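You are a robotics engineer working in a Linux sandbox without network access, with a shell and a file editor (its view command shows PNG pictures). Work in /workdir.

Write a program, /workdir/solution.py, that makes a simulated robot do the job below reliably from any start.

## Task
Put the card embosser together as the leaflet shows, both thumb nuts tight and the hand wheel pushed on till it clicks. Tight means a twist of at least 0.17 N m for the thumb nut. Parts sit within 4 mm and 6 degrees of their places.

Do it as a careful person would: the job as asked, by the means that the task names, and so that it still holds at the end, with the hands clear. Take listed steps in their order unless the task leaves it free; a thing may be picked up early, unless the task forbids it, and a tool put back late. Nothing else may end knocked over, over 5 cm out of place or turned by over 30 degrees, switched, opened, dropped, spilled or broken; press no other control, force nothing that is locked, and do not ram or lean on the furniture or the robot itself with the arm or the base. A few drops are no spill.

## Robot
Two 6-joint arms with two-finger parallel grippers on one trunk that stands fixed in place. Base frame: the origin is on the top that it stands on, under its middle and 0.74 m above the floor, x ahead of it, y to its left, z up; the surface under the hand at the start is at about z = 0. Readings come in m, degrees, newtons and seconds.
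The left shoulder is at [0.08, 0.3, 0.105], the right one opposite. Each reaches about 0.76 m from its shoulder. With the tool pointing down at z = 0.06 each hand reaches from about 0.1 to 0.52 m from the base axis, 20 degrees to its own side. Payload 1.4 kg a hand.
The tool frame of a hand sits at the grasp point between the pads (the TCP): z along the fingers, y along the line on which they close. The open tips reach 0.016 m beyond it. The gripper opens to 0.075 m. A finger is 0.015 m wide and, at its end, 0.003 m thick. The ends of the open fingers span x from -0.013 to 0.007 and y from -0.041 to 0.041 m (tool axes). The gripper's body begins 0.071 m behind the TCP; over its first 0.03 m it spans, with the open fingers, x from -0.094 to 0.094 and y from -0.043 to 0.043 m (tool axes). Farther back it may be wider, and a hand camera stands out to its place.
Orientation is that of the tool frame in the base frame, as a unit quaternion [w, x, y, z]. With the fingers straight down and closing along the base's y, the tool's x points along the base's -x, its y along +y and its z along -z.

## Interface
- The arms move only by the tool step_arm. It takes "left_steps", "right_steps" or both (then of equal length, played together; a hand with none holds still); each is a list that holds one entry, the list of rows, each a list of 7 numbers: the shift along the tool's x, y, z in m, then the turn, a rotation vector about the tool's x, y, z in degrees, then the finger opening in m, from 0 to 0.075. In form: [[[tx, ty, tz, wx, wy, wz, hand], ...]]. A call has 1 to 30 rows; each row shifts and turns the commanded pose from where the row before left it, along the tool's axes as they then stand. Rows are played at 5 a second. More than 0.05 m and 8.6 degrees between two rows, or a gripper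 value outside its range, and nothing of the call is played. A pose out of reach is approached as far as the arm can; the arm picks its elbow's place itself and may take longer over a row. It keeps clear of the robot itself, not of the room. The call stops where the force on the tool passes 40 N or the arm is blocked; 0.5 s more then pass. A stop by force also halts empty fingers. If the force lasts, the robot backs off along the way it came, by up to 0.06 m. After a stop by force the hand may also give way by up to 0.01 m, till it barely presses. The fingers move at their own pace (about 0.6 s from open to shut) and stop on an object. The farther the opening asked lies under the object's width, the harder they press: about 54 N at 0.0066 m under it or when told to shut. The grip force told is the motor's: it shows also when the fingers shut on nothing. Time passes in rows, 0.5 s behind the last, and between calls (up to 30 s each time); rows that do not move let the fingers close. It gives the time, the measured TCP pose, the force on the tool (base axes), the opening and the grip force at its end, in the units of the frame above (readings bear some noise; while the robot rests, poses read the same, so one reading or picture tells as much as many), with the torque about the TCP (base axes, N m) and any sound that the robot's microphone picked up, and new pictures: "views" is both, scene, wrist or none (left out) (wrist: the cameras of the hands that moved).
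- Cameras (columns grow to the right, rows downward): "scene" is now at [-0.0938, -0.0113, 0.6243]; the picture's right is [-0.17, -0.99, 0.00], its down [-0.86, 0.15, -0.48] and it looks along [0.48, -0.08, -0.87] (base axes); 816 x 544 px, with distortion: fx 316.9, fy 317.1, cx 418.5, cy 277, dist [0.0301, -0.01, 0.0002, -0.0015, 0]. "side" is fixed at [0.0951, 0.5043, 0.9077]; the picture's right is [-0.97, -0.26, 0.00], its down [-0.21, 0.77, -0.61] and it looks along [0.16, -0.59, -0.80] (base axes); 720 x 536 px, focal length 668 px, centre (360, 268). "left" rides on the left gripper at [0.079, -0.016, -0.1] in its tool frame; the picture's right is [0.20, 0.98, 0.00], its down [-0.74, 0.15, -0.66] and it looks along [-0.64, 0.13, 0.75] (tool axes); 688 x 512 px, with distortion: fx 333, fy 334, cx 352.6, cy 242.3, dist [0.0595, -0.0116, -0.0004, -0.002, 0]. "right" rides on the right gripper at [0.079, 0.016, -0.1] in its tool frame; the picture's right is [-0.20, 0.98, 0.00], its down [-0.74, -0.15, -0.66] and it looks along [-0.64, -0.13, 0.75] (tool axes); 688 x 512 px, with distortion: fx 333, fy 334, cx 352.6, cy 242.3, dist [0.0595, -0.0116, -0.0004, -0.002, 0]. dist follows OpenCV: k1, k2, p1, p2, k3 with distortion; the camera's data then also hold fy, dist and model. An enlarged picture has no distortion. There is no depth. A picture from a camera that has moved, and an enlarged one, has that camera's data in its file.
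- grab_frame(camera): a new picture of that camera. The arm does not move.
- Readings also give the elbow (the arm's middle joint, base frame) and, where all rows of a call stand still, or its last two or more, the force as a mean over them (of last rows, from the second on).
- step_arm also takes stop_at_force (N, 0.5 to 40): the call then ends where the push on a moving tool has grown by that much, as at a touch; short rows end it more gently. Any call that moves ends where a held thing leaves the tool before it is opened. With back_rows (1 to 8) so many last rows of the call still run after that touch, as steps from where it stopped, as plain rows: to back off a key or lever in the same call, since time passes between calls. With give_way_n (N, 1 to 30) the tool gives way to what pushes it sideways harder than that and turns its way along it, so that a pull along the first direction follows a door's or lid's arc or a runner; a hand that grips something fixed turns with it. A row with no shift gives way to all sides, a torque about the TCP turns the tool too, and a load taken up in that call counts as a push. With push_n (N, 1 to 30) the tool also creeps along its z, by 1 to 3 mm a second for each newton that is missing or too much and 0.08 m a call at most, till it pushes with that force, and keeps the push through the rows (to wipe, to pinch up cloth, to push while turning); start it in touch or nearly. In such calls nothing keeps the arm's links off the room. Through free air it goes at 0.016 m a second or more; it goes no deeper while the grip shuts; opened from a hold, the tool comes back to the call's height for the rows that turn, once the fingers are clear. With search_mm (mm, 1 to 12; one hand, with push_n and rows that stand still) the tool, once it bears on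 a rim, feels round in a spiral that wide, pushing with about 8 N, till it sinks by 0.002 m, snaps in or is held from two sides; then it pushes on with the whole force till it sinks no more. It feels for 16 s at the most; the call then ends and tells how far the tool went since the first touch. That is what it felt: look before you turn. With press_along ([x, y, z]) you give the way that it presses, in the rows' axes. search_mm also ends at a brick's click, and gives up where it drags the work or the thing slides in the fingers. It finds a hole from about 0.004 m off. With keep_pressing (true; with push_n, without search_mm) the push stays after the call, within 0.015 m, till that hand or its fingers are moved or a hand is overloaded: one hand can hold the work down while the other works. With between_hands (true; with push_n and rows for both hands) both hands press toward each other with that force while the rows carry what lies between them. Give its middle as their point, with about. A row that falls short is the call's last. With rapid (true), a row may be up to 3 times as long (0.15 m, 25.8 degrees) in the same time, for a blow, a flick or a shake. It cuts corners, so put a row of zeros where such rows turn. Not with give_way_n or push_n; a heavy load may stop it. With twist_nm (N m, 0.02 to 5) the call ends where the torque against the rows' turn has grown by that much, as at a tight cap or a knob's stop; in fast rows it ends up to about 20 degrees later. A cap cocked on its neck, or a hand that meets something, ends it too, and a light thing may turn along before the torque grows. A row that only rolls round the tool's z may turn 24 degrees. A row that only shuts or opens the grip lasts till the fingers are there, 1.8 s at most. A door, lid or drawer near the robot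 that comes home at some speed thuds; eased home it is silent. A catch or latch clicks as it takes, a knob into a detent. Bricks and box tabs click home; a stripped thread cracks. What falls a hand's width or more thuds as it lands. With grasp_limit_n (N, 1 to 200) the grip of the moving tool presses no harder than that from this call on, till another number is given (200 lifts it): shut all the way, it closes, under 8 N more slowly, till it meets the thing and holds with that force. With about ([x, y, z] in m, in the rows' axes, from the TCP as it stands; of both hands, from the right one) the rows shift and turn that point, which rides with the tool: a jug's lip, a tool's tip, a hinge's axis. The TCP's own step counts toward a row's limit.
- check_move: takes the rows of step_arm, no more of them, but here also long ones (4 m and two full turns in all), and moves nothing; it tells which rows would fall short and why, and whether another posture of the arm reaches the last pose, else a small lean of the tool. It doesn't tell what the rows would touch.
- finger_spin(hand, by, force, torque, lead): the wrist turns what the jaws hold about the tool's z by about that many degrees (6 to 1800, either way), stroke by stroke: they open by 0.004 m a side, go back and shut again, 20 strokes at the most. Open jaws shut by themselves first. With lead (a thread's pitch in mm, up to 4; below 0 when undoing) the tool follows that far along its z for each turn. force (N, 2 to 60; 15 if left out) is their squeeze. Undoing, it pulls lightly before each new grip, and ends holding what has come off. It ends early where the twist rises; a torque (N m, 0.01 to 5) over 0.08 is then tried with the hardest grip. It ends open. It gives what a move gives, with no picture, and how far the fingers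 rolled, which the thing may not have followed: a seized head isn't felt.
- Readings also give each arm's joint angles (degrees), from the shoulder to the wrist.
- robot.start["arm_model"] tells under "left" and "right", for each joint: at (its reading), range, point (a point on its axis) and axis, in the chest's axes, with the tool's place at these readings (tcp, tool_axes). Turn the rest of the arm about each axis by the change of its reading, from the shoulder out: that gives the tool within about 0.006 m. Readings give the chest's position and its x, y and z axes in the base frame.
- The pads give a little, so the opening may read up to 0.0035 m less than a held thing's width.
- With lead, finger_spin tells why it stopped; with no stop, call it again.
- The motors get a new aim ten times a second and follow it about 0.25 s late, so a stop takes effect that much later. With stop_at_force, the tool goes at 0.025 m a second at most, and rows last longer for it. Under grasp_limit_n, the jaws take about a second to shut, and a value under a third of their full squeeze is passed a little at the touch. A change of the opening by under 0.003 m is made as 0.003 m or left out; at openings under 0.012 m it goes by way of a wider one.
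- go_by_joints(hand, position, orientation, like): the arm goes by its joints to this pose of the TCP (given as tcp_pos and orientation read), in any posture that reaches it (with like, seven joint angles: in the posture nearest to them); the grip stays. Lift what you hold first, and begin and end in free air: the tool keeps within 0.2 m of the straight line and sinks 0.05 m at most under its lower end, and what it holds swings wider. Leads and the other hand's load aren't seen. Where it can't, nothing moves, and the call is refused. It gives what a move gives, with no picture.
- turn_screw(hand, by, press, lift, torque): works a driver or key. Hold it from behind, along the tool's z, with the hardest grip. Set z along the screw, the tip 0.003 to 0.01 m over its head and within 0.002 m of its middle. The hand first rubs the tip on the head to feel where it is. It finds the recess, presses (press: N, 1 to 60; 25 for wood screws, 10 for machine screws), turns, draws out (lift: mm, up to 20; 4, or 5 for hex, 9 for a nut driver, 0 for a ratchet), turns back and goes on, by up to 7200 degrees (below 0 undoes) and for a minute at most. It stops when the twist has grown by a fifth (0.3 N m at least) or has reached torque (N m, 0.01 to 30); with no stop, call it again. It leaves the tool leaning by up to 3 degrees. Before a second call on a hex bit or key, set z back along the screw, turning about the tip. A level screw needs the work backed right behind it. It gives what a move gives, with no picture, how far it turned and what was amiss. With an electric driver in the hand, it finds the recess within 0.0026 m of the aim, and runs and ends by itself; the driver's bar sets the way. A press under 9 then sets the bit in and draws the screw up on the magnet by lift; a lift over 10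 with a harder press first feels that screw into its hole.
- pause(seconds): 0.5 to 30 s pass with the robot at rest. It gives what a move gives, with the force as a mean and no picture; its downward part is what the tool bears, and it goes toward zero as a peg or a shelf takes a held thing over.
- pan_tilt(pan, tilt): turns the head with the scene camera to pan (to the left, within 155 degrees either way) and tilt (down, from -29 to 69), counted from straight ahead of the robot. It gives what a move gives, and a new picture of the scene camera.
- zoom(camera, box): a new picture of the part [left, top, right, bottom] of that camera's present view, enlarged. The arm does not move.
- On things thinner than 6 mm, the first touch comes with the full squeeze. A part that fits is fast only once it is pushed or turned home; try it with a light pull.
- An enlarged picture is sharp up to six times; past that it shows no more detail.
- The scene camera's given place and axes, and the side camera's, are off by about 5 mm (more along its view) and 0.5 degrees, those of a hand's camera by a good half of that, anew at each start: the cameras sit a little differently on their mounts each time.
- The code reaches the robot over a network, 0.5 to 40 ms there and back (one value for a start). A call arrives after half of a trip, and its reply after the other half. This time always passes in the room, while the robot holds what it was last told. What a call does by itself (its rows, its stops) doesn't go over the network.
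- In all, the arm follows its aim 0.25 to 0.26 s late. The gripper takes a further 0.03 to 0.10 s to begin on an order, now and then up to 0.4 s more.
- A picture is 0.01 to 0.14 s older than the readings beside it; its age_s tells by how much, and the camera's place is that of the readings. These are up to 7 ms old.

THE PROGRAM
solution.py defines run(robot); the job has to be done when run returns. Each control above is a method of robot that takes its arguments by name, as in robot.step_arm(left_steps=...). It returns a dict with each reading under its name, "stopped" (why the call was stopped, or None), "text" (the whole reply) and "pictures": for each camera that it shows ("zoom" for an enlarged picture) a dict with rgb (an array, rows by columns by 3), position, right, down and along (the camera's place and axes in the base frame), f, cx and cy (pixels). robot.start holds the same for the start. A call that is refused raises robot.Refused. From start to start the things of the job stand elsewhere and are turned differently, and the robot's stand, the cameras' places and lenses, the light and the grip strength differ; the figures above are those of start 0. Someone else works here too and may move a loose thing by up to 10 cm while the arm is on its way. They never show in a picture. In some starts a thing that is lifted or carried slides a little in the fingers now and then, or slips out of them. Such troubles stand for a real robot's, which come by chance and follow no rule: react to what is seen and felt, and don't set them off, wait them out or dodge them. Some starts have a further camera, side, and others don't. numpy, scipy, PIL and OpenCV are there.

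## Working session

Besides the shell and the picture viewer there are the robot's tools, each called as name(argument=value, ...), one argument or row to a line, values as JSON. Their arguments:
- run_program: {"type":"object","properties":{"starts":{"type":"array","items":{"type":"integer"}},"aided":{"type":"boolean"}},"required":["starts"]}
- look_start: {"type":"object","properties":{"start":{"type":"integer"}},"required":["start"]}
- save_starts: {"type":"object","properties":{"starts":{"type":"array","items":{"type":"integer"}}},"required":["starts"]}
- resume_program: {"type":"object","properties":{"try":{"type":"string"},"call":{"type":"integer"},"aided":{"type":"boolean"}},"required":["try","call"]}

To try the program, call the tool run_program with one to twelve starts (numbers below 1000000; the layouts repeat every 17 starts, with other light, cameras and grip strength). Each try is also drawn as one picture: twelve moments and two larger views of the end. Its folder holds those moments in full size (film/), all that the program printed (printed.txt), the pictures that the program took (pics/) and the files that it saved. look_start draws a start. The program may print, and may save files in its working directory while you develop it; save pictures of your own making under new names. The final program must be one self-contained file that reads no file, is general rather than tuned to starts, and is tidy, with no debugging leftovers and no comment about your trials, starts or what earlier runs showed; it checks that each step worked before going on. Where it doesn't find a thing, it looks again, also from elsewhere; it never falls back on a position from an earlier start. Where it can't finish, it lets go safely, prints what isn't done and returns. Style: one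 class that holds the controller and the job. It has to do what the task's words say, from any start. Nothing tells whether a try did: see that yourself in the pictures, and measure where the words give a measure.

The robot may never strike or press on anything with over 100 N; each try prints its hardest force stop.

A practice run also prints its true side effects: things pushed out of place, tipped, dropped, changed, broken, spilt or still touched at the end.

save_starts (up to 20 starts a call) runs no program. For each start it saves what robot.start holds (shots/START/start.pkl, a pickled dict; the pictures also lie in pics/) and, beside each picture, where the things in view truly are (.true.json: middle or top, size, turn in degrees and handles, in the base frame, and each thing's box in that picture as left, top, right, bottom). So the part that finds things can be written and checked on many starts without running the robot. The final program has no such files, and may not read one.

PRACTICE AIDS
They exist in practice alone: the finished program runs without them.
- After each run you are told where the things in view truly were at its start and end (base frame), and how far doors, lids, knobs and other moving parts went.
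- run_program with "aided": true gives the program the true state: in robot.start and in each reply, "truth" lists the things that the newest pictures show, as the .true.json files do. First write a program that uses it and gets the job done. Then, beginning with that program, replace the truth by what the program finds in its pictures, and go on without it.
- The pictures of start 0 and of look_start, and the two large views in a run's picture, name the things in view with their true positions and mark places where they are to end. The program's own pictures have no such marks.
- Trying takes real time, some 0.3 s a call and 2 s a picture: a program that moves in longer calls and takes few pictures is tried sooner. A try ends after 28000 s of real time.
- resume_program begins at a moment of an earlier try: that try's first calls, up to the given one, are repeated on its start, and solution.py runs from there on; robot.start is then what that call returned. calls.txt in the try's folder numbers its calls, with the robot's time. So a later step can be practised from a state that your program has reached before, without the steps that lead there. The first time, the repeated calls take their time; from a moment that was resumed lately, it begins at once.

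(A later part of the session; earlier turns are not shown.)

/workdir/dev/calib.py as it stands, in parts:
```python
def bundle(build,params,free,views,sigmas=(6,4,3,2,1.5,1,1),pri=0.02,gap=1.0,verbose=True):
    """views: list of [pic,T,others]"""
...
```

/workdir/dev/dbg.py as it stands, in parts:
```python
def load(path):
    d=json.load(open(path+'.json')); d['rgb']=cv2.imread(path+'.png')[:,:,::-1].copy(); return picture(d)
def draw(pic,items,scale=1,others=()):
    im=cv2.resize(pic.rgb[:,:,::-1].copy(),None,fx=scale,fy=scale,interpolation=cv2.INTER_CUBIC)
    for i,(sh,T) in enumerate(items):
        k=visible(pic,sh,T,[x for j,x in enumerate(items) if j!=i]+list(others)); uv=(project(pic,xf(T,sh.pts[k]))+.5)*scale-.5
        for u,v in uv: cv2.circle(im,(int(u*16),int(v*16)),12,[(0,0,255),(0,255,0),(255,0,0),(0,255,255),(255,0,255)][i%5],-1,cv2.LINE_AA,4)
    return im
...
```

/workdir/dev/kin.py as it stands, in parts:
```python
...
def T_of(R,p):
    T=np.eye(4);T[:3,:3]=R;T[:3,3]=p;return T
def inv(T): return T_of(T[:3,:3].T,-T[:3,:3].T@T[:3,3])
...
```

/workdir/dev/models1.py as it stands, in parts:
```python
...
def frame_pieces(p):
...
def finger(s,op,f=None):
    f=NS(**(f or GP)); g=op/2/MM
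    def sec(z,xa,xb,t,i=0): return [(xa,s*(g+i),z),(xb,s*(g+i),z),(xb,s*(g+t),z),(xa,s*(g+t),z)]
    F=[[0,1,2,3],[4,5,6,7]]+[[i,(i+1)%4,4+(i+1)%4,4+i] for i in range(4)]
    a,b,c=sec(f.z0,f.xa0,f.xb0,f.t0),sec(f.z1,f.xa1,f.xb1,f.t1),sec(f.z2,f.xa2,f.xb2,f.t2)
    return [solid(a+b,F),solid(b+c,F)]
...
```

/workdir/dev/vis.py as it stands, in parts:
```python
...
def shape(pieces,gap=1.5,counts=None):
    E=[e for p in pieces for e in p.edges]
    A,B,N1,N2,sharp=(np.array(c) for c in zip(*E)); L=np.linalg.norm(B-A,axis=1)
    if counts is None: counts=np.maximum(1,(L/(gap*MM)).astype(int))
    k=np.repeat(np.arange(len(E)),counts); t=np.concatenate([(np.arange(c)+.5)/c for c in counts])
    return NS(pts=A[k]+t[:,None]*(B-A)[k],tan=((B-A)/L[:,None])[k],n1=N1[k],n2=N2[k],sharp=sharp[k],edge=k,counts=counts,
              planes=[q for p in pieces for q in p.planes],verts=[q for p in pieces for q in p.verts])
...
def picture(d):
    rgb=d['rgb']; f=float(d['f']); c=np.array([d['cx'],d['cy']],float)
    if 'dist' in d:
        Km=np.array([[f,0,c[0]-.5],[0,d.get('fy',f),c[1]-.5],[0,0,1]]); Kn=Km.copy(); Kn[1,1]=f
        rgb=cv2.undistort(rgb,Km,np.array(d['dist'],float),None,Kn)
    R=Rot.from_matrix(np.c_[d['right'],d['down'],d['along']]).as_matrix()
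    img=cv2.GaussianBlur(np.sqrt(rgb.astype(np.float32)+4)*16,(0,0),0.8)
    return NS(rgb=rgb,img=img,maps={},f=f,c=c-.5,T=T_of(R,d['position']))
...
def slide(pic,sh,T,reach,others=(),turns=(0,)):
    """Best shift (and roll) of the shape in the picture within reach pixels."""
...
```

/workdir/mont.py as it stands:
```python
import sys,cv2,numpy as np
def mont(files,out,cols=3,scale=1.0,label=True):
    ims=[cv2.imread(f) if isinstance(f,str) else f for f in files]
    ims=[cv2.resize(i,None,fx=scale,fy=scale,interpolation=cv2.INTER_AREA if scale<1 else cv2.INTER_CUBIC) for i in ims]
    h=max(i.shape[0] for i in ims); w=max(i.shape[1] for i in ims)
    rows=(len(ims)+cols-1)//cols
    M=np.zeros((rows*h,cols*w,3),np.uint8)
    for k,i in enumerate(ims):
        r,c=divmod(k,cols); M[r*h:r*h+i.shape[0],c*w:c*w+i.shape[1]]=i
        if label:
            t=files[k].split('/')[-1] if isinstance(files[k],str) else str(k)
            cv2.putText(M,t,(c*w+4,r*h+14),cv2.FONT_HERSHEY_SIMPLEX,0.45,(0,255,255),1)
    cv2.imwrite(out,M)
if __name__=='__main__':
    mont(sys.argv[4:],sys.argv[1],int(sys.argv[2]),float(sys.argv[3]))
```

```bash
cd /workdir/dev; cat vis.py; cat dbg.py; cat calib.py; cat models1.py
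```

```text
from types import SimpleNamespace as NS
MM=1e-3
def solid(verts,faces,smooth=(),lines=True):
    V=np.asarray(verts,float)*MM; mid=V.mean(0); N=[]; own={}
    for k,f in enumerate(faces):
        P=V[list(f)]; n=np.cross(P-P[0],np.roll(P,-1,0)-P[0]).sum(0); n/=np.linalg.norm(n)
        n*=np.sign(n@(P[0]-mid)); N.append([*n,-n@P[0]])
        for a,b in zip(f,[*f[1:],f[0]]): own.setdefault((min(a,b),max(a,b)),[]).append(k)
    N=np.array(N)
    E=[(V[a],V[b],N[f[0],:3],N[f[1],:3],(a,b) not in smooth) for (a,b),f in own.items()] if lines else []
    return NS(planes=[N],verts=[V],edges=E)
def place(uvw,axis): return np.roll(np.asarray(uvw,float),{'z':0,'x':1,'y':2}[axis],-1)
def prism(outline,lo,hi,axis='z',lines=True):
    n=len(outline); V=[place([*p,h],axis) for h in (lo,hi) for p in outline]
    F=[list(range(n)),list(range(n,2*n))]+[[i,(i+1)%n,n+(i+1)%n,n+i] for i in range(n)]
    return solid(V,F,lines=lines)
def box(x0,x1,y0,y1,z0,z1,lines=True): return prism([(x0,y0),(x1,y0),(x1,y1),(x0,y1)],z0,z1,lines=lines)
def lathe(profile,at=(0,0),axis='z',n=24,lines=True):
    a=np.arange(n)*2*np.pi/n; m=len(profile); g=2/(1+np.cos(np.pi/n))
    V=[place([at[0]+g*r*np.cos(t),at[1]+g*r*np.sin(t),h],axis) for r,h in profile for t in a]
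    F=[list(range(n)),list(range((m-1)*n,m*n))]+[[j*n+i,j*n+(i+1)%n,(j+1)*n+(i+1)%n,(j+1)*n+i] for j in range(m-1) for i in range(n)]
    return solid(V,F,{(i,i+n) for i in range((m-1)*n)},lines)
def ring(r,at,h,side=1,axis='z',n=16):
    a=np.arange(n+1)*2*np.pi/n; r=r/np.cos(np.pi/n); N=place([0,0,side],axis)
    P=place(np.c_[at[0]+r*np.cos(a),at[1]+r*np.sin(a),np.full(n+1,h)],axis)*MM
    return NS(planes=[],verts=[],edges=[(P[i],P[i+1],N,N,True) for i in range(n)])
def shape(pieces,gap=1.5,counts=None):
    E=[e for p in pieces for e in p.edges]
    A,B,N1,N2,sharp=(np.array(c) for c in zip(*E)); L=np.linalg.norm(B-A,axis=1)
    if counts is None: counts=np.maximum(1,(L/(gap*MM)).astype(int))
    k=np.repeat(np.arange(len(E)),counts); t=np.concatenate([(np.arange(c)+.5)/c for c in counts])
    return NS(pts=A[k]+t[:,None]*(B-A)[k],tan=((B-A)/L[:,None])[k],n1=N1[k],n2=N2[k],sharp=sharp[k],edge=k,counts=counts,
              planes=[q for p in pieces for q in p.planes],verts=[q for p in pieces for q in p.verts])
def xf(T,P): return P@T[:3,:3].T+T[:3,3]
def hidden(P,sh,T):
    """P in camera axes; T: shape in the camera's axes"""
    Ti=inv(T); eye=Ti[:3,3]; Q=xf(Ti,P); D=Q-eye; L=np.linalg.norm(D,axis=1); D=D/L[:,None]; out=np.zeros(len(P),bool)
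    for N,V in zip(sh.planes,sh.verts):
        c=V.mean(0); r=np.linalg.norm(V-c,axis=1).max(); s=D@(c-eye)
        k=np.nonzero(~out&((c-eye)@(c-eye)-s*s<r*r)&(s-r<L))[0]
        if not len(k): continue
        d0=N[:,:3]@eye+N[:,3]+0.05*MM; dd=D[k]@N[:,:3].T
        t=-d0/np.where(np.abs(dd)<1e-9,1e-9,dd)
        t0=np.where(dd<0,t,0).max(1); t1=np.where(dd>=0,t,9).min(1)
        out[k]=(t0<t1)&(t0<L[k]+0.0*MM)
    return out
def project(pic,P): return P[...,:2]/P[...,2:]*pic.f+pic.c
def visible(pic,sh,T,others=()):
    eye=inv(T)[:3,3]; D=eye-sh.pts; D/=np.linalg.norm(D,axis=1)[:,None]
    a=(D*sh.n1).sum(1); b=(D*sh.n2).sum(1); rim=(a>0)!=(b>0)
    k=np.nonzero(np.where(sh.sharp,(a>0)|(b>0),rim))[0]
    P=xf(T,sh.pts[k]); ok=P[:,2]>0.02; k=k[ok];P=P[ok]
    uv=project(pic,P); h,w=pic.rgb.shape[:2]
    ok=(uv[:,0]>3)&(uv[:,0]<w-4)&(uv[:,1]>3)&(uv[:,1]<h-4); k=k[ok];P=P[ok]
    for s2,T2 in [(sh,T),*others]:
        ok=~hidden(P,s2,T2); k=k[ok];P=P[ok]
    return k
def normals(pic,sh,T,k):
    P=xf(T,sh.pts[k]); uv=project(pic,P); t=project(pic,P+1e-4*sh.tan[k]@T[:3,:3].T)-uv
    t/=np.linalg.norm(t,axis=1)[:,None]+1e-12
    return P,uv,np.c_[-t[:,1],t[:,0]]
def picture(d):
    rgb=d['rgb']; f=float(d['f']); c=np.array([d['cx'],d['cy']],float)
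    if 'dist' in d:
        Km=np.array([[f,0,c[0]-.5],[0,d.get('fy',f),c[1]-.5],[0,0,1]]); Kn=Km.copy(); Kn[1,1]=f
        rgb=cv2.undistort(rgb,Km,np.array(d['dist'],float),None,Kn)
    R=Rot.from_matrix(np.c_[d['right'],d['down'],d['along']]).as_matrix()
    img=cv2.GaussianBlur(np.sqrt(rgb.astype(np.float32)+4)*16,(0,0),0.8)
    return NS(rgb=rgb,img=img,maps={},f=f,c=c-.5,T=T_of(R,d['position']))
def sample(img,uv):
    uv=uv.astype(np.float32); s=uv.shape[:-1]; uv=uv.reshape(len(uv),-1,2)
    return cv2.remap(img,uv[...,0],uv[...,1],cv2.INTER_LINEAR,borderMode=cv2.BORDER_REPLICATE).reshape(*s,-1)
def edge_hits(pic,uv,n,reach,keep=4):
    s=np.arange(-reach-2,reach+3.); t=np.c_[n[:,1],-n[:,0]]
    prof=sum(sample(pic.img,uv[:,None]+s[None,:,None]*n[:,None]+o*t[:,None]) for o in (-2,0,2))/3
    g=np.linalg.norm(prof[:,2:]-prof[:,:-2],axis=2)/2
    a,b,c=g[:,:-2],g[:,1:-1],g[:,2:]
    peak=np.where((b>=a)&(b>c)&(b>2.0),b,0)
    pos=s[2:-2]+0.5*(a-c)/np.minimum(a-2*b+c,-1e-6)
    i=np.argsort(-peak,1)[:,:keep]
    return np.take_along_axis(pos,i,1),np.take_along_axis(peak,i,1)
def choose(off,power,pos,sig):
    r=pos-off[:,None]; w=np.minimum(power/8,1)/(1+(r/sig)**2)**2
    j=w.argmax(1); i=np.arange(len(j))
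    return r[i,j],w[i,j]
def nudge(T,d,c): 
    R=rot(d[3:]); return T_of(R,c+d[:3]-R@c)@T
def fit(pic,sh,T,others=(),sigmas=(8,4,2,1),prior=(0.02,0.2)):
    T0=T.copy(); c0=sh.pts.mean(0); W=np.diag([1/prior[0]**2]*3+[1/prior[1]**2]*3)
    for sig in sigmas:
        k=visible(pic,sh,T,others)
        if len(k)<8: return T,0,0
        P,uv0,n=normals(pic,sh,T,k); pos,power=edge_hits(pic,uv0,n,int(2.5*sig+2))
        for it in range(5):
            P=xf(T,sh.pts[k]); c=xf(T,c0); off=((project(pic,P)-uv0)*n).sum(1)
            r,w=choose(off,power,pos,sig)
            g=np.c_[n,-(n*P[:,:2]).sum(1)/P[:,2]]*pic.f/P[:,2:]
            J=np.c_[g,np.cross(P-c,g)]; w=w/(10*max(sig/2,0.7)**2)
            e=np.r_[xf(T0,c0)-c,rvec(T0[:3,:3]@T[:3,:3].T)]
            T=nudge(T,np.linalg.solve(J.T@(J*w[:,None])+W,J.T@(w*r)+W@e),c)
    return T,float((np.abs(r)<1.5)[w>0].sum()/len(k)),len(k)
def responses(pic,level):
    """Edge strength for each of eight directions, at 1/level of the picture's size."""
    if level not in pic.maps:
        im=cv2.resize(pic.img,None,fx=1/level,fy=1/level,interpolation=cv2.INTER_AREA)
        gx,gy=cv2.Sobel(im,-1,1,0)/8,cv2.Sobel(im,-1,0,1)/8
        a,b,c=(gx*gx).sum(2),(gx*gy).sum(2),(gy*gy).sum(2); out=[]
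        for t in np.arange(8)*np.pi/8:
            along=np.cos(2*t)*(a-c)+2*np.sin(2*t)*b
            out.append(np.clip(along/(a+c+9),0,1)**2*np.minimum(np.sqrt(a+c)/10,1)**.5)
        pic.maps[level]=np.array(out,np.float32)
    return pic.maps[level]
def slide(pic,sh,T,reach,others=(),turns=(0,)):
    """Best shift (and roll) of the shape in the picture within reach pixels."""
    k=visible(pic,sh,T,others)
    if len(k)<8: return T,0
    k=k[::max(1,len(k)//500)]; level=2 if reach<50 else 4; R=responses(pic,level); m=int(reach/level)+1
    R=np.pad(R,((0,0),(m+8,m+8),(m+8,m+8))); best=(-1,T); c=xf(T,sh.pts[k]).mean(0); g=np.arange(-m,m+1)
    for turn in turns:
        Tt=nudge(T,np.r_[0,0,0,np.radians(turn)*c/np.linalg.norm(c)],c)
        P,uv,n=normals(pic,sh,Tt,k); b=np.round(np.arctan2(n[:,1],n[:,0])/(np.pi/8)).astype(int)%8
        ij=np.clip(np.round((uv+.5)/level-.5).astype(int)+8,0,np.array(R.shape[:0:-1])-2*m-1)
        w=1/np.sqrt(np.bincount(b,minlength=8)+8.0); S=0
        for (u,v),o in zip(ij,b): S=S+w[o]*R[o,v:v+2*m+1,u:u+2*m+1]
        S=S/w[b].sum()*(1-.15*(g[:,None]**2+g**2)/m**2); v,u=np.unravel_index(S.argmax(),S.shape)
        if S[v,u]>best[0]: best=(S[v,u],T_of(np.eye(3),np.r_[g[u],g[v],0]*level*c[2]/pic.f)@Tt)
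    return best[1],float(best[0])
def load(path):
    d=json.load(open(path+'.json')); d['rgb']=cv2.imread(path+'.png')[:,:,::-1].copy(); return picture(d)
def draw(pic,items,scale=1,others=()):
    im=cv2.resize(pic.rgb[:,:,::-1].copy(),None,fx=scale,fy=scale,interpolation=cv2.INTER_CUBIC)
    for i,(sh,T) in enumerate(items):
        k=visible(pic,sh,T,[x for j,x in enumerate(items) if j!=i]+list(others)); uv=(project(pic,xf(T,sh.pts[k]))+.5)*scale-.5
        for u,v in uv: cv2.circle(im,(int(u*16),int(v*16)),12,[(0,0,255),(0,255,0),(255,0,0),(0,255,255),(255,0,255)][i%5],-1,cv2.LINE_AA,4)
    return im
import sys; sys.path.insert(0,'/workdir')
from mont import mont
def bundle(build,params,free,views,sigmas=(6,4,3,2,1.5,1,1),pri=0.02,gap=1.0,verbose=True):
    """views: list of [pic,T,others]"""
    for sig in sigmas:
        sh=shape(build(params),gap); D=[]
        for n in free:
            q=dict(params); q[n]+=0.01; D.append((shape(build(q),counts=sh.counts).pts-sh.pts)/0.01)
        D=np.array(D).transpose(1,0,2); m=len(free); nv=len(views)
        data=[]
        for v in views:
            pic,T,oth=v; k=visible(pic,sh,T,oth); P,uv0,n=normals(pic,sh,T,k); data.append((k,uv0,n,*edge_hits(pic,uv0,n,int(2.5*sig+2))))
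        dp=np.zeros(m)
        for it in range(5):
            H=np.zeros((m+6*nv,)*2); b=np.zeros(m+6*nv); cs=[]; qs=[]
            for i,(v,(k,uv0,n,pos,power)) in enumerate(zip(views,data)):
                pic,T,_=v; P=xf(T,sh.pts[k]+np.einsum('kmj,m->kj',D[k],dp)); c=P.mean(0); cs.append(c)
                r,w=choose(((project(pic,P)-uv0)*n).sum(1),power,pos,sig)
                g=np.c_[n,-(n*P[:,:2]).sum(1)/P[:,2]]*pic.f/P[:,2:]
                J=np.c_[np.einsum('kj,kmj->km',g@T[:3,:3],D[k]),g,np.cross(P-c,g)]; ix=np.r_[:m,m+6*i:m+6*i+6]
                H[np.ix_(ix,ix)]+=J.T@(J*w[:,None]); b[ix]+=J.T@(w*r); qs.append(((np.abs(r)<1.2)&(w>0)).mean())
            H[:m,:m]+=np.eye(m)*pri*50; H[m:,m:]+=np.eye(6*nv)*10
            d=np.linalg.solve(H,b); dp+=d[:m]
            for i,v in enumerate(views): v[1]=nudge(v[1],d[m+6*i:][:6],cs[i])
        for n,x in zip(free,dp): params[n]=round(float(params[n]+x),3)
    sd=np.sqrt(np.diag(np.linalg.inv(H))[:m])
    if verbose: print(' '.join(f'{n}={params[n]:.2f}({s:.2f})' for n,s in zip(free,sd))); print(np.round(qs,2))
    return params
FP=dict(xb0=-88,xb1=52,yb=73,zb=12,yi=54.2,yo=66,xs=6.5,xo=30,zt=102,cx=2,cz=3.2,zf=38,xr=14,yr=50.5,zr0=35,zr1=38,xst=17,yst=60,rs=3,zs=121,
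 sx0=-80,sx1=-30,sy0=36,sy1=47,sz=21.5,scx0=-78,scx1=42,scy=63,scr=3.9,scz=14.3,bv=0.6,wx0=-78,wx1=-32,wy0=38,wy1=45)
def lines(pts,n):
    P=np.array(pts,float)*MM; n=np.array(n,float)
    return NS(planes=[],verts=[],edges=[(a,b,n,n,True) for a,b in zip(P,np.roll(P,-1,0))])
def frame_pieces(p):
    p=NS(**p); S=[box(p.xb0,p.xb1,-p.yb,p.yb,0,p.zb-p.bv)]
    for s in (1,-1):
        for t in (1,-1):
            S.append(prism([(p.zb,t*p.xs),(p.zb,t*p.xo),(p.zt,t*p.xo),(p.zt,t*(p.xs+p.cx)),(p.zt-p.cz,t*p.xs)],s*p.yi,s*p.yo,'y'))
        S.append(box(-p.xs-1,p.xs+1,s*(p.yi-.01),s*(p.yo+.01),p.zb,p.zf))
        S.append(prism([(s*p.yi,p.zb),(s*p.yr,p.zb),(s*p.yr,p.zr0),(s*p.yi,p.zr1)],-p.xr,p.xr,'x'))
        S.append(lathe([(p.rs,p.zt),(p.rs,p.zs-1),(p.rs-1,p.zs)],(s*p.xst,s*p.yst),n=16))
        S.append(box(p.sx0,p.sx1,s*p.sy0,s*p.sy1,p.zb,p.sz))
        S.append(lines([(p.wx0,s*p.wy0,p.sz),(p.wx1,s*p.wy0,p.sz),(p.wx1,s*p.wy1,p.sz),(p.wx0,s*p.wy1,p.sz)],(0,0,1)))
        for x in (p.scx0,p.scx1): S.append(ring(p.scr,(x,s*p.scy),p.scz))
    return S
PP={'rubber':dict(r=16,h=49,c=2,cr=2,rs=6,y0=-70,y1=72,rt=4,y2=90,ct=3,rc=2),
'fluted':dict(r=16,h=49,c=2,cr=2,rs=6,y=70),
'bearing':dict(x=11,yo=9.5,yi=6.5,w=6,h=21),
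'pressure':dict(x=11,yo=9.5,yi=6.5,w=6,h=18),
'bridge':dict(x=26,y=73,h=8,hx=17,hy=60,r=3.8),
'table':dict(x=22,y=43,h=48,t=3,tl=3),
'nut':dict(r=12.2,h=14,z0=4,rc=8,rt=11.3,rh=3),
'wheel':dict(r=25.6,h=9,c=1.5,rf=24.5,r1=20,rh=8,rb=4,hh=9)}
def pieces(kind,p):
    p=NS(**p)
    if kind in('rubber','fluted'):
        S=[lathe([(p.r-p.cr,-p.h),(p.r,p.c-p.h),(p.r,p.h-p.c),(p.r-p.cr,p.h)],axis='y',n=32)]
        if kind=='fluted': return S+[lathe([(p.rs,s*p.h),(p.rs,s*p.y)],axis='y') for s in(1,-1)]
        return S+[lathe([(p.rs,-p.h),(p.rs,p.y0)],axis='y'),lathe([(p.rs,p.h),(p.rs,p.y1)],axis='y'),lathe([(p.rt,p.y1),(p.rt,p.y2-p.ct),(p.rc,p.y2)],axis='y')]
    if kind in('bearing','pressure'): return [box(-p.x,p.x,s*p.yi,s*p.yo,0,p.h) for s in(1,-1)]+[box(-p.w,p.w,-p.yi-1,p.yi+1,0.01,p.h-.01)]
    if kind=='bridge': return [box(-p.x,p.x,-p.y,p.y,0,p.h)]+[ring(p.r,(s*p.hx,s*p.hy),p.h) for s in(1,-1)]
    if kind=='table': return [box(-p.x,p.x,-p.y,p.y,p.h-p.t,p.h)]+[box(-p.x+.01,p.x-.01,s*(p.y-p.tl),s*(p.y+.01),0,p.h-.01) for s in(1,-1)]
    if kind=='nut': return [lathe([(p.r,p.z0),(p.r,p.h)]),lathe([(p.rc,0),(p.rc,p.z0)]),ring(p.rh,(0,0),p.h)]
    if kind=='wheel': return [lathe([(p.rf,-p.h),(p.r,p.c-p.h),(p.r,p.h-p.c),(p.rf,p.h)],axis='y',n=32)]+[ring(r,(0,0),s*h,s,'y',n) for s in(1,-1) for r,h,n in((p.r1,p.h,32),(p.rh,p.hh,20),(p.rb,p.hh,16))]
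NAMES={'rubber roller':('rubber',(0,-10,0)),'fluted roller':('fluted',(0,0,0)),'bearing block':('bearing',(0,0,-10.5)),'pressure block':('pressure',(0,0,-9)),'bridge plate':('bridge',(0,0,-4)),'feed table':('table',(0,0,-24)),'thumb nut':('nut',(0,0,-7)),'hand wheel':('wheel',(0,0,0))}
def truth_parts(tr):
    R=rz(tr['parts board'][0]['yaw']+90)
    return [(NAMES[n][0],T_of(R,np.array(t['centre'])+R@np.array(NAMES[n][1])*MM)) for n in NAMES for t in tr.get(n,[])]
def merged(items):
    return NS(pts=np.vstack([xf(T,s.pts) for s,T in items]),**{k:np.vstack([getattr(s,k)@T[:3,:3].T for s,T in items]) for k in('tan','n1','n2')},
      sharp=np.concatenate([s.sharp for s,T in items]),planes=[N@inv(T) for s,T in items for N in s.planes],verts=[xf(T,V) for s,T in items for V in s.verts])
def finger(s,op,f=None):
    f=NS(**(f or GP)); g=op/2/MM
    def sec(z,xa,xb,t,i=0): return [(xa,s*(g+i),z),(xb,s*(g+i),z),(xb,s*(g+t),z),(xa,s*(g+t),z)]
    F=[[0,1,2,3],[4,5,6,7]]+[[i,(i+1)%4,4+(i+1)%4,4+i] for i in range(4)]
    a,b,c=sec(f.z0,f.xa0,f.xb0,f.t0),sec(f.z1,f.xa1,f.xb1,f.t1),sec(f.z2,f.xa2,f.xb2,f.t2)
    return [solid(a+b,F),solid(b+c,F)]
GP=dict(z0=15.5,xa0=-4,xb0=6,t0=2.3,z1=-10,xa1=-20,xb1=8,t1=7,z2=-55,xa2=-60,xb2=12,t2=24)
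```

```bash
cd /workdir; ls; ls runs; ls runs/009_start1 runs/009_start1/pics; cat dev/e5.py; cat dev/t11.py; cat mont.py; ls v | head -80
```

```text
dev
mont.py
pics
runs
shots
solution.py
start0
v
002_start1
003_start4
004_start4
005_start4
006_start4
007_start4
008_start2
009_start0
009_start1
009_start13
009_start2
009_start3
009_start5
009_start6
009_start7
runs/009_start1:
calls.txt
film
film.png
log.pkl
pics
printed.txt
solution.py

runs/009_start1/pics:
000_left.json
000_left.png
000_right.json
000_right.png
000_scene.json
000_scene.png
000_side.json
000_side.png
002_right.json
002_right.png
003_right.json
003_right.png
005_right.json
005_right.png
006_right.json
006_right.png
007_right.json
007_right.png
011_zoom.json
011_zoom.png
014_zoom.json
014_zoom.png
016_right.json
016_right.png
017_right.json
017_right.png
019_right.json
019_right.png
020_right.json
020_right.png
022_zoom.json
022_zoom.png
023_right.json
023_right.png
024_zoom.json
024_zoom.png
def run(robot):
    a=A(robot);out={};tr={}
    for t in robot.start['truth']: tr.setdefault(t['name'],[]).append(t)
    out['truth']=tr
    F=np.array([0.372,-0.063,0]) if tr['leaflet'][0]['centre'][0]>0.6 else np.array([0.322,-0.013,0])
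    B=np.array(tr['parts board'][0]['centre'])*[1,1,0];by=tr['parts board'][0]['yaw']+90;Rb=rz(by)
    def keep(n,p): out[n]=(p,{k:v for k,v in a.st.items() if k!='pictures'})
    def go(n,T,**kw):
        a.go(T,hold=2,views='wrist',**kw);keep(n,a.st['pictures']['right'])
    a.go(TP([0.36,-0.29,0.165],0,8))
    go('s1',TP([0.31,-0.32,0.16],-80,3,0))
    a.Tc=inv(a.pose())@T_of(np.c_[tuple(out['s1'][0][k] for k in('right','down','along'))],out['s1'][0]['position'])
    go('s2',TP([0.31,-0.19,0.165],-75,6,25))
    go('f1',TP(F+[-0.02,-0.02,0.185],-65,14,35))
    go('f2',TP(F+[-0.0,0.0,0.18],10,20,35))
    go('f3',TP(F+[-0.02,0.02,0.175],90,20,70))
    a.go(TP([0.2,-0.1,0.18],100,5,50),hold=2)
    for op in (0.075,0.025):
        a.go(a.cmd,op=op,hold=4);keep(op,a.zoom([150,130,520,405]))
    a.go(TP(B+Rb@[0.08,0.04,0.14],by+85,10,70),op=0.075)
    go('r1',TP(B+Rb@[0.08,0.04,0.09],by+85,10,70))
    go('r2',TP(B+Rb@[0.11,0.0,0.10],by,0))
    go('b1',TP(B+Rb@[-0.06,0.09,0.10],by+70,10,70))
    go('w1',TP(B+Rb@[-0.02,-0.075,0.10],by-60,10));keep('w1z',a.look(B+Rb@[-0.017,-0.09,0.03],0.045))
    go('k1',TP(B+Rb@[-0.085,-0.05,0.085],by-50,0));keep('k1z',a.look(B+Rb@[-0.095,-0.055,0.015],0.075))
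    pickle.dump(out,open('log.pkl','wb'))
for f in ['kin','vis','dbg','models1','calib']: exec(open(f+'.py').read())
import glob
SH={k:shape(pieces(k,p)) for k,p in PP.items()};fr=shape(frame_pieces(FP));board=shape([box(-145,145,-125,125,0,6)],2)
hand=shape(finger(1,.075)+finger(-1,.075)+[box(-94,2,-70,70,-100,-58)])
Tc=T_of(Rot.from_matrix([[-0.2025,-0.7374,-0.6435],[0.9793,-0.1523,-0.1332],[0,-0.658,0.754]]).as_matrix(),[0.0788,0.0162,-0.1003])
out={};ims=[]
for d in sorted(glob.glob('../runs/009*')):
    L=pickle.load(open(d+'/log.pkl','rb'));tr=L['truth'];P=truth_parts(tr)
    F=np.array([0.372,-0.063,0]) if tr['leaflet'][0]['centre'][0]>0.6 else np.array([0.322,-0.013,0])
    G=merged([(SH[k],T) for k,T in P]+[(board,T_of(P[0][1][:3,:3],np.array(tr['parts board'][0]['centre'])*[1,1,0]))])
    for n in ['s1','s2','f1','f2','f3','r1','r2','b1','w1','k1']:
        pic=picture(L[n][0]);oth=[(hand,inv(Tc))]
        sh,W=(fr,T_of(np.eye(3),F)) if n[0]=='f' else (G,np.eye(4))
        T,sc=slide(pic,sh,inv(pic.T)@W,70,oth,(-6,-3,0,3,6))
        T,q,nk=fit(pic,sh,T,oth,(8,6,4,3,2,1))
        T,sc=slide(pic,sh,T,20,oth)
        T,q,nk=fit(pic,sh,T,oth,(4,3,2,1))
        out[d,n]=T;print(f'{n} {sc:.2f} {q:.2f}',end=' | ')
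        if d.endswith('3') and not d.endswith('13') and n not in('f1',): ims.append(draw(pic,[(sh,T),(hand,inv(Tc))]))
    print(d)
pickle.dump(out,open('init1.pkl','wb'));mont(ims,'../v/m.png',3,0.8)
import sys,cv2,numpy as np
def mont(files,out,cols=3,scale=1.0,label=True):
    ims=[cv2.imread(f) if isinstance(f,str) else f for f in files]
    ims=[cv2.resize(i,None,fx=scale,fy=scale,interpolation=cv2.INTER_AREA if scale<1 else cv2.INTER_CUBIC) for i in ims]
    h=max(i.shape[0] for i in ims); w=max(i.shape[1] for i in ims)
    rows=(len(ims)+cols-1)//cols
    M=np.zeros((rows*h,cols*w,3),np.uint8)
    for k,i in enumerate(ims):
        r,c=divmod(k,cols); M[r*h:r*h+i.shape[0],c*w:c*w+i.shape[1]]=i
        if label:
            t=files[k].split('/')[-1] if isinstance(files[k],str) else str(k)
            cv2.putText(M,t,(c*w+4,r*h+14),cv2.FONT_HERSHEY_SIMPLEX,0.45,(0,255,255),1)
    cv2.imwrite(out,M)
if __name__=='__main__':
    mont(sys.argv[4:],sys.argv[1],int(sys.argv[2]),float(sys.argv[3]))
m.png
m1.png
m2.png
```

View /workdir/start0/pics/000_scene.png

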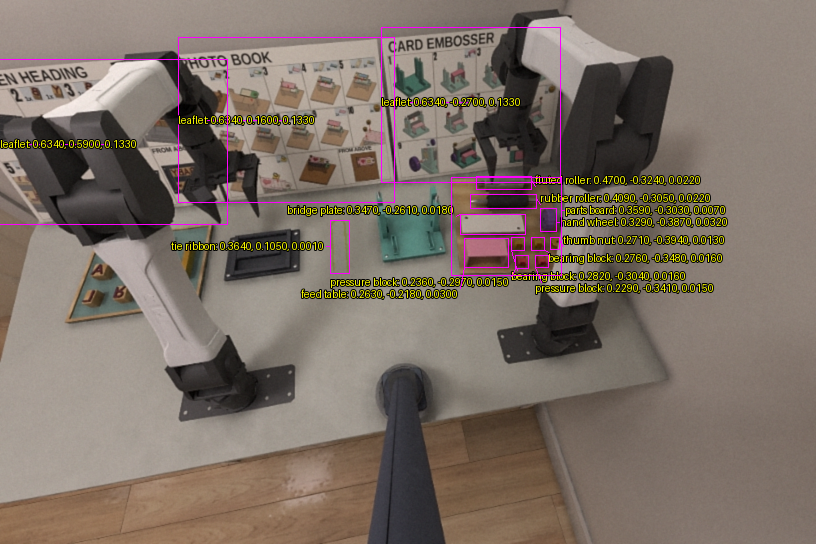

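View /workdir/v/m.png

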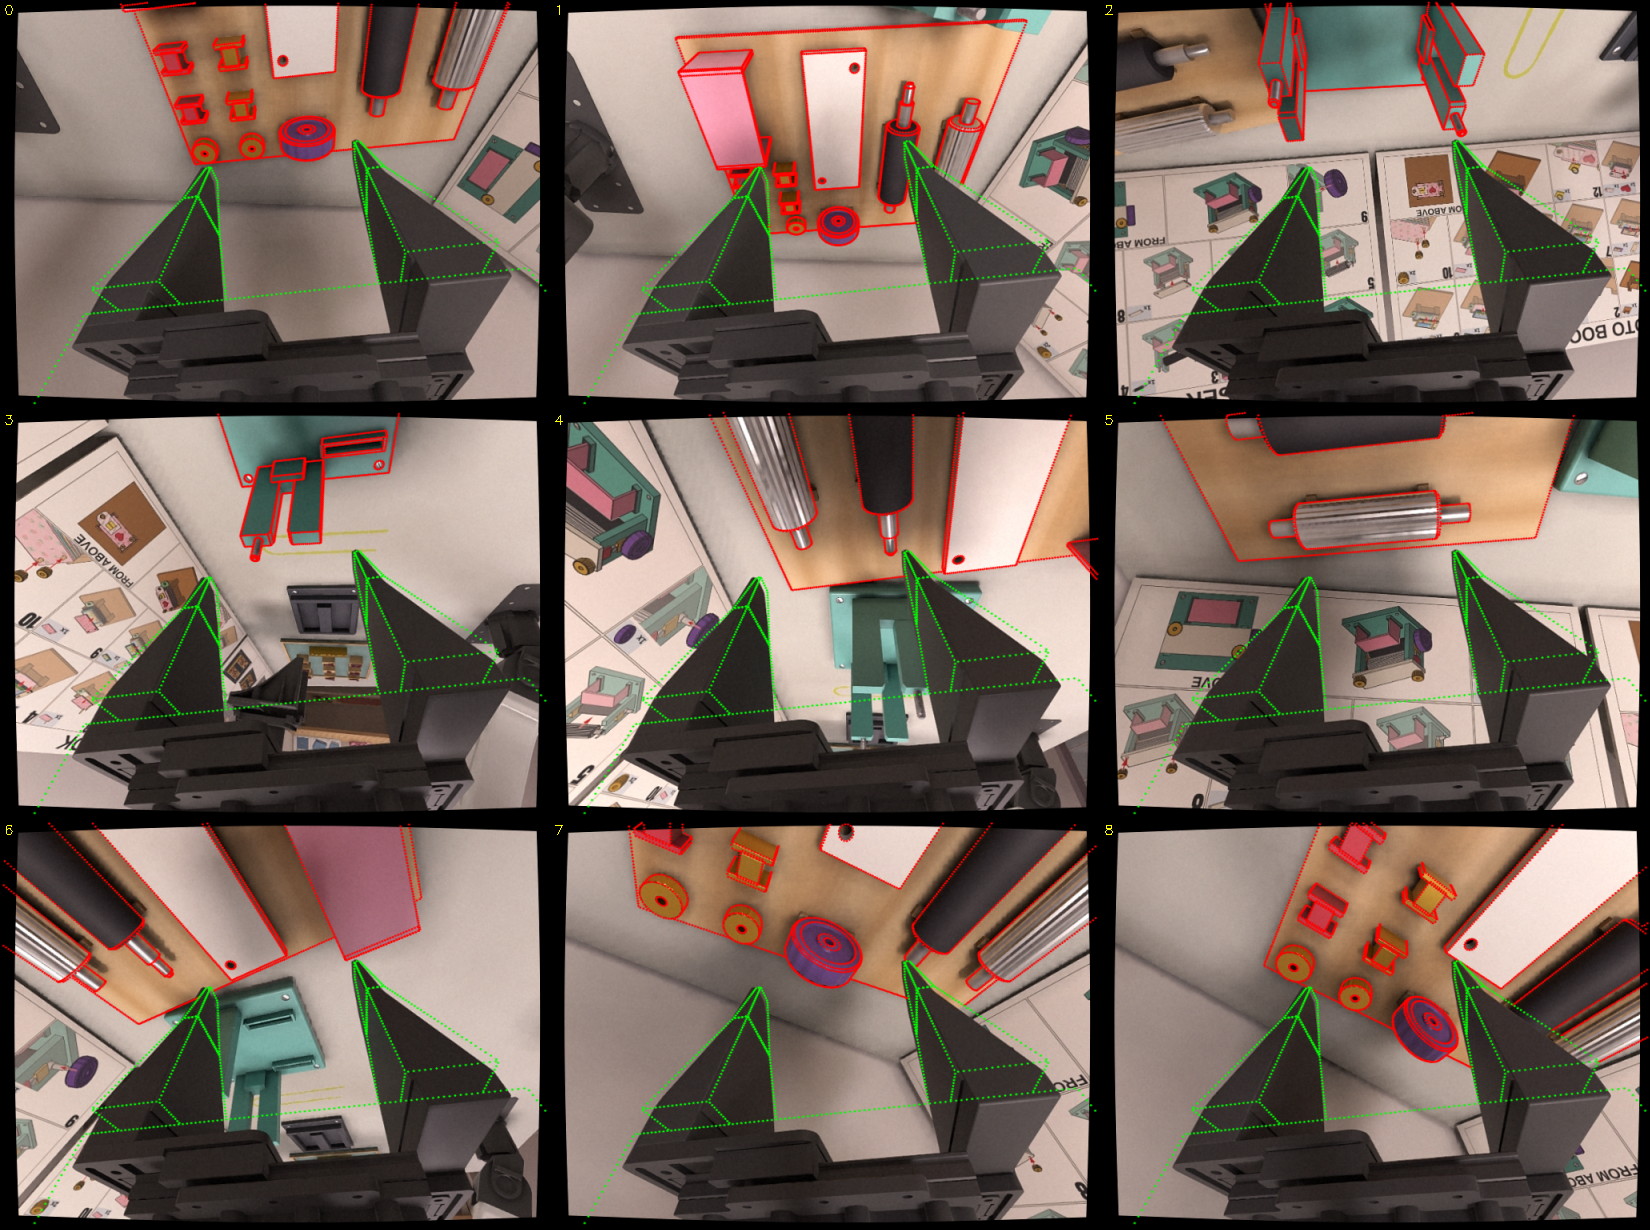

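```bash
cd /workdir; ls runs/004_start4/pics | grep png; ls runs/003_start4/pics | grep png; ls runs/002_start1/pics | grep png; cat runs/009_start1/calls.txt | cut -c1-150
```

```text
000_left.png
000_right.png
000_scene.png
000_side.png
006_right.png
008_right.png
009_zoom.png
010_right.png
011_zoom.png
012_right.png
013_zoom.png
014_right.png
016_zoom.png
017_right.png
018_zoom.png
019_right.png
021_zoom.png
022_right.png
023_zoom.png
024_right.png
026_zoom.png
028_right.png
029_zoom.png
030_zoom.png
031_zoom.png
032_right.png
034_zoom.png
035_zoom.png
036_right.png
037_zoom.png
038_right.png
040_zoom.png
000_left.png
000_right.png
000_scene.png
000_side.png
002_scene.png
003_zoom.png
004_zoom.png
005_zoom.png
006_zoom.png
007_zoom.png
008_zoom.png
009_zoom.png
000_left.png
000_right.png
000_scene.png
000_side.png
1 1.0 s step_arm
2 4.1 s step_arm
3 6.1 s step_arm
4 7.8 s step_arm
5 10.8 s step_arm
6 13.7 s step_arm
7 15.9 s step_arm
8 17.4 s step_arm
9 17.4 s zoom
10 19.3 s step_arm
11 19.4 s zoom
12 21.7 s step_arm
13 23.0 s step_arm
14 26.2 s step_arm
15 28.9 s step_arm
16 33.3 s step_arm
17 33.3 s zoom
18 34.8 s step_arm
19 34.9 s zoom
```

```bash
cd /workdir; python3 mont.py v/m.png 3 0.8 runs/004_start4/pics/0{09,11,13,16,18,21,23,26,29,30,31,34,35,37,40}_zoom.png; python3 -c "
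import cv2;print(cv2.imread('v/m.png').shape)"
```

```text
(2040, 1650, 3)
```

View /workdir/v/m.png

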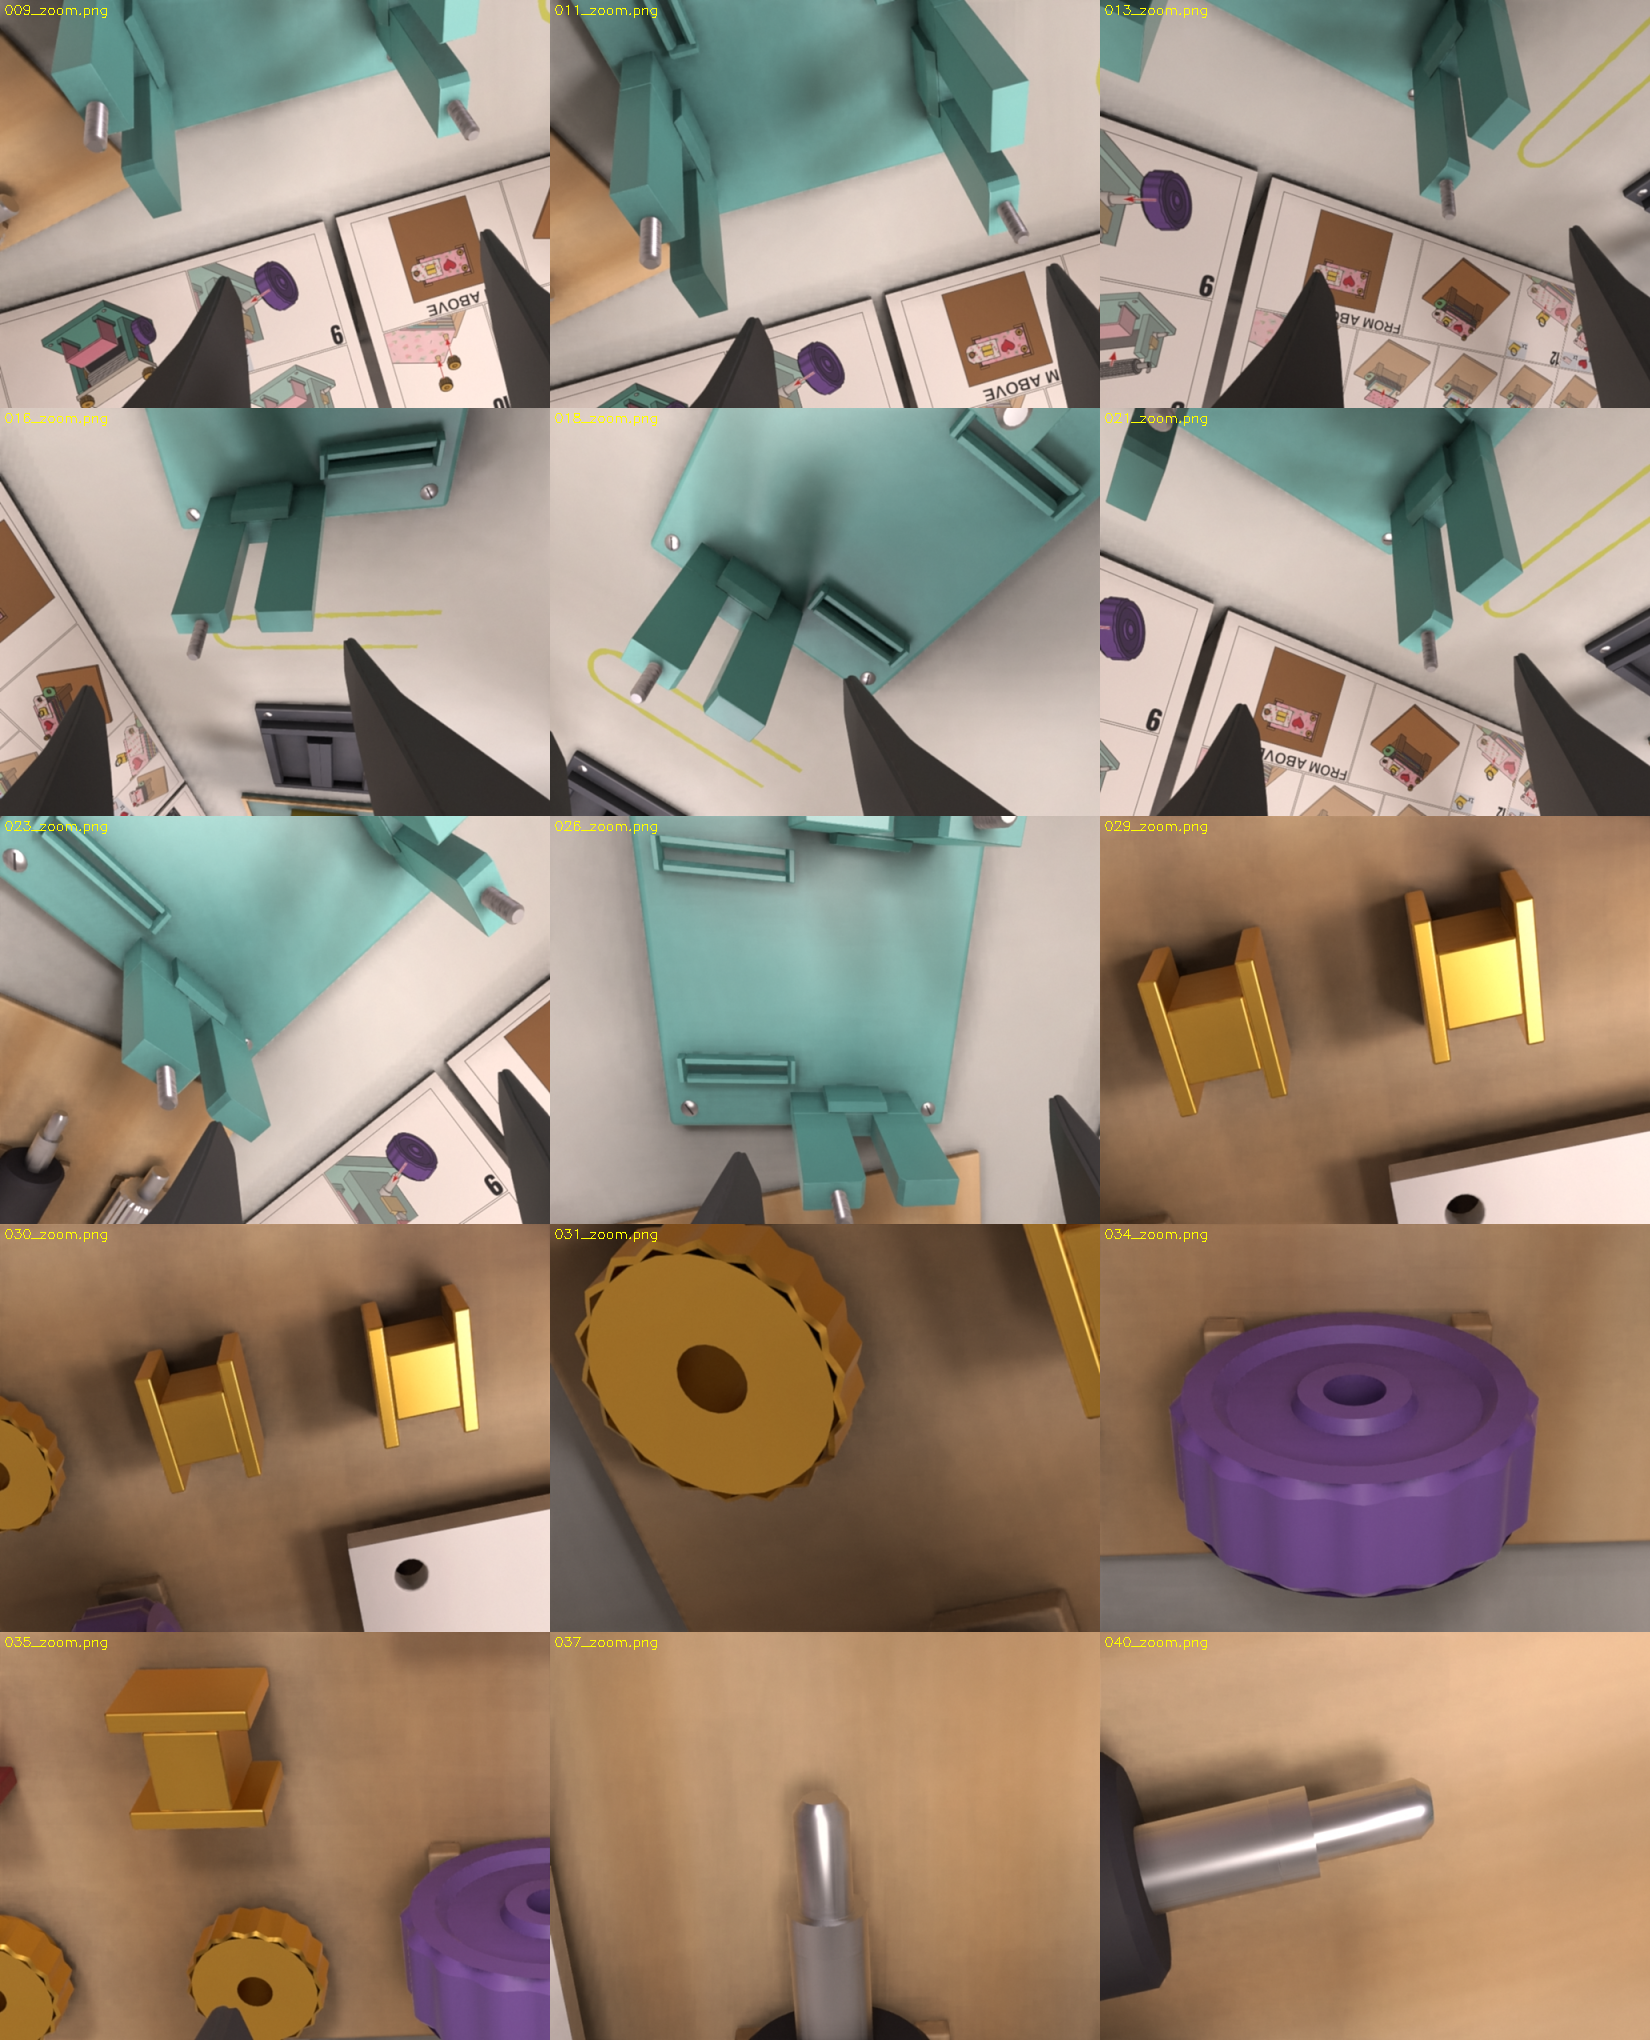

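```bash
cd /workdir/dev; cat > t12.py <<'E'
for f in ['kin','vis','dbg','models1','calib']: exec(open(f+'.py').read())
import glob
hand=shape(finger(1,.075)+finger(-1,.075)+[box(-94,2,-70,70,-100,-58)])
Tc=T_of(Rot.from_matrix([[-0.2025,-0.7374,-0.6435],[0.9793,-0.1523,-0.1332],[0,-0.658,0.754]]).as_matrix(),[0.0788,0.0162,-0.1003])
I=pickle.load(open('init1.pkl','rb'));oth=[(hand,inv(Tc))];views=[]
for d in sorted(glob.glob('../runs/009*')):
    L=pickle.load(open(d+'/log.pkl','rb'))
    for n in ['f1','f2','f3']:
        if d.endswith('6') and n!='f2': continue
        views.append([picture(L[n][0]),I[d,n],oth])
fr=shape(frame_pieces(FP))
zs=[]
for n in '09 11 13 16 18 21 23 26'.split():
    pic=load(f'../runs/004_start4/pics/0{n}_zoom')
    best=None
    T,sc=slide(pic,fr,inv(pic.T)@T_of(np.eye(3),[0.372,-0.063,0]),150,oth,(-6,-3,0,3,6))
    T,q,nk=fit(pic,fr,T,oth,(16,12,8,6,4,3,2,1))
    T,sc=slide(pic,fr,T,30,oth); T,q,nk=fit(pic,fr,T,oth,(6,4,3,2,1));print(n,sc,q,pic.f)
    if q>.5: zs.append([pic,T,oth])
views+=zs
free=[k for k in FP if k not in('yst','zt','bv')]
bundle(frame_pieces,FP,free,views,sigmas=(3,2,1.5,1,1,.8))
print(FP);fr=shape(frame_pieces(FP),.7)
pickle.dump((FP,[(v[0],v[1]) for v in views]),open('frameviews.pkl','wb'))
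mont([draw(v[0],[(fr,v[1])],1.5,oth) for v in zs[3:5]+zs[-2:]],'../v/m.png',2,0.9)
E
time python3 t12.py
```

```text
09 0.6644116278867432 0.9360730593607306 560.6
11 0.6882167705747516 0.9149277688603531 641.1
13 0.682456539981029 0.9330357142857143 551.4
16 0.7236308296553995 0.8982161594963274 561.5
18 0.7161970540328161 0.8941890719861232 652.3
21 0.6987355317554641 0.9282238442822385 597.4
23 0.6779806991875981 0.9243765084473049 618.7
26 0.6339575863057242 0.9337423312883436 678.4
xb0=-87.36(0.04) xb1=51.38(0.04) yb=72.11(0.04) zb=13.77(0.08) yi=54.00(0.02) yo=65.69(0.02) xs=6.49(0.01) xo=29.84(0.01) cx=1.88(0.02) cz=3.25(0.04) zf=39.82(0.09) xr=13.85(0.02) yr=50.25(0.02) zr0=35.10(0.08) zr1=38.24(0.07) xst=16.98(0.02) rs=2.89(0.01) zs=120.92(0.04) sx0=-79.72(0.05) sx1=-29.91(0.03) sy0=35.83(0.02) sy1=46.92(0.03) sz=22.17(0.08) scx0=-77.99(0.07) scx1=41.62(0.13) scy=62.53(0.13) scr=3.71(0.03) scz=15.67(0.25) wx0=-77.82(0.05) wx1=-31.86(0.07) wy0=38.11(0.03) wy1=44.86(0.03)
[0.83 0.87 0.8  0.8  0.86 0.8  0.83 0.87 0.89 0.75 0.85 0.89 0.9  0.9  0.83 0.82 0.86 0.87 0.87 0.88 0.87 0.87 0.9  0.9  0.9  0.89 0.91 0.91 0.9  0.89]
{'xb0': -87.355, 'xb1': 51.379, 'yb': 72.109, 'zb': 13.768, 'yi': 54.002, 'yo': 65.692, 'xs': 6.487, 'xo': 29.842, 'zt': 102, 'cx': 1.883, 'cz': 3.248, 'zf': 39.821, 'xr': 13.849, 'yr': 50.251, 'zr0': 35.1, 'zr1': 38.241, 'xst': 16.976, 'yst': 60, 'rs': 2.889, 'zs': 120.919, 'sx0': -79.716, 'sx1': -29.914, 'sy0': 35.831, 'sy1': 46.92, 'sz': 22.171, 'scx0': -77.989, 'scx1': 41.617, 'scy': 62.529, 'scr': 3.71, 'scz': 15.666, 'bv': 0.6, 'wx0': -77.824, 'wx1': -31.855, 'wy0': 38.114, 'wy1': 44.857}
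real	0m5.501s
user	0m7.269s
sys	0m0.405s
```

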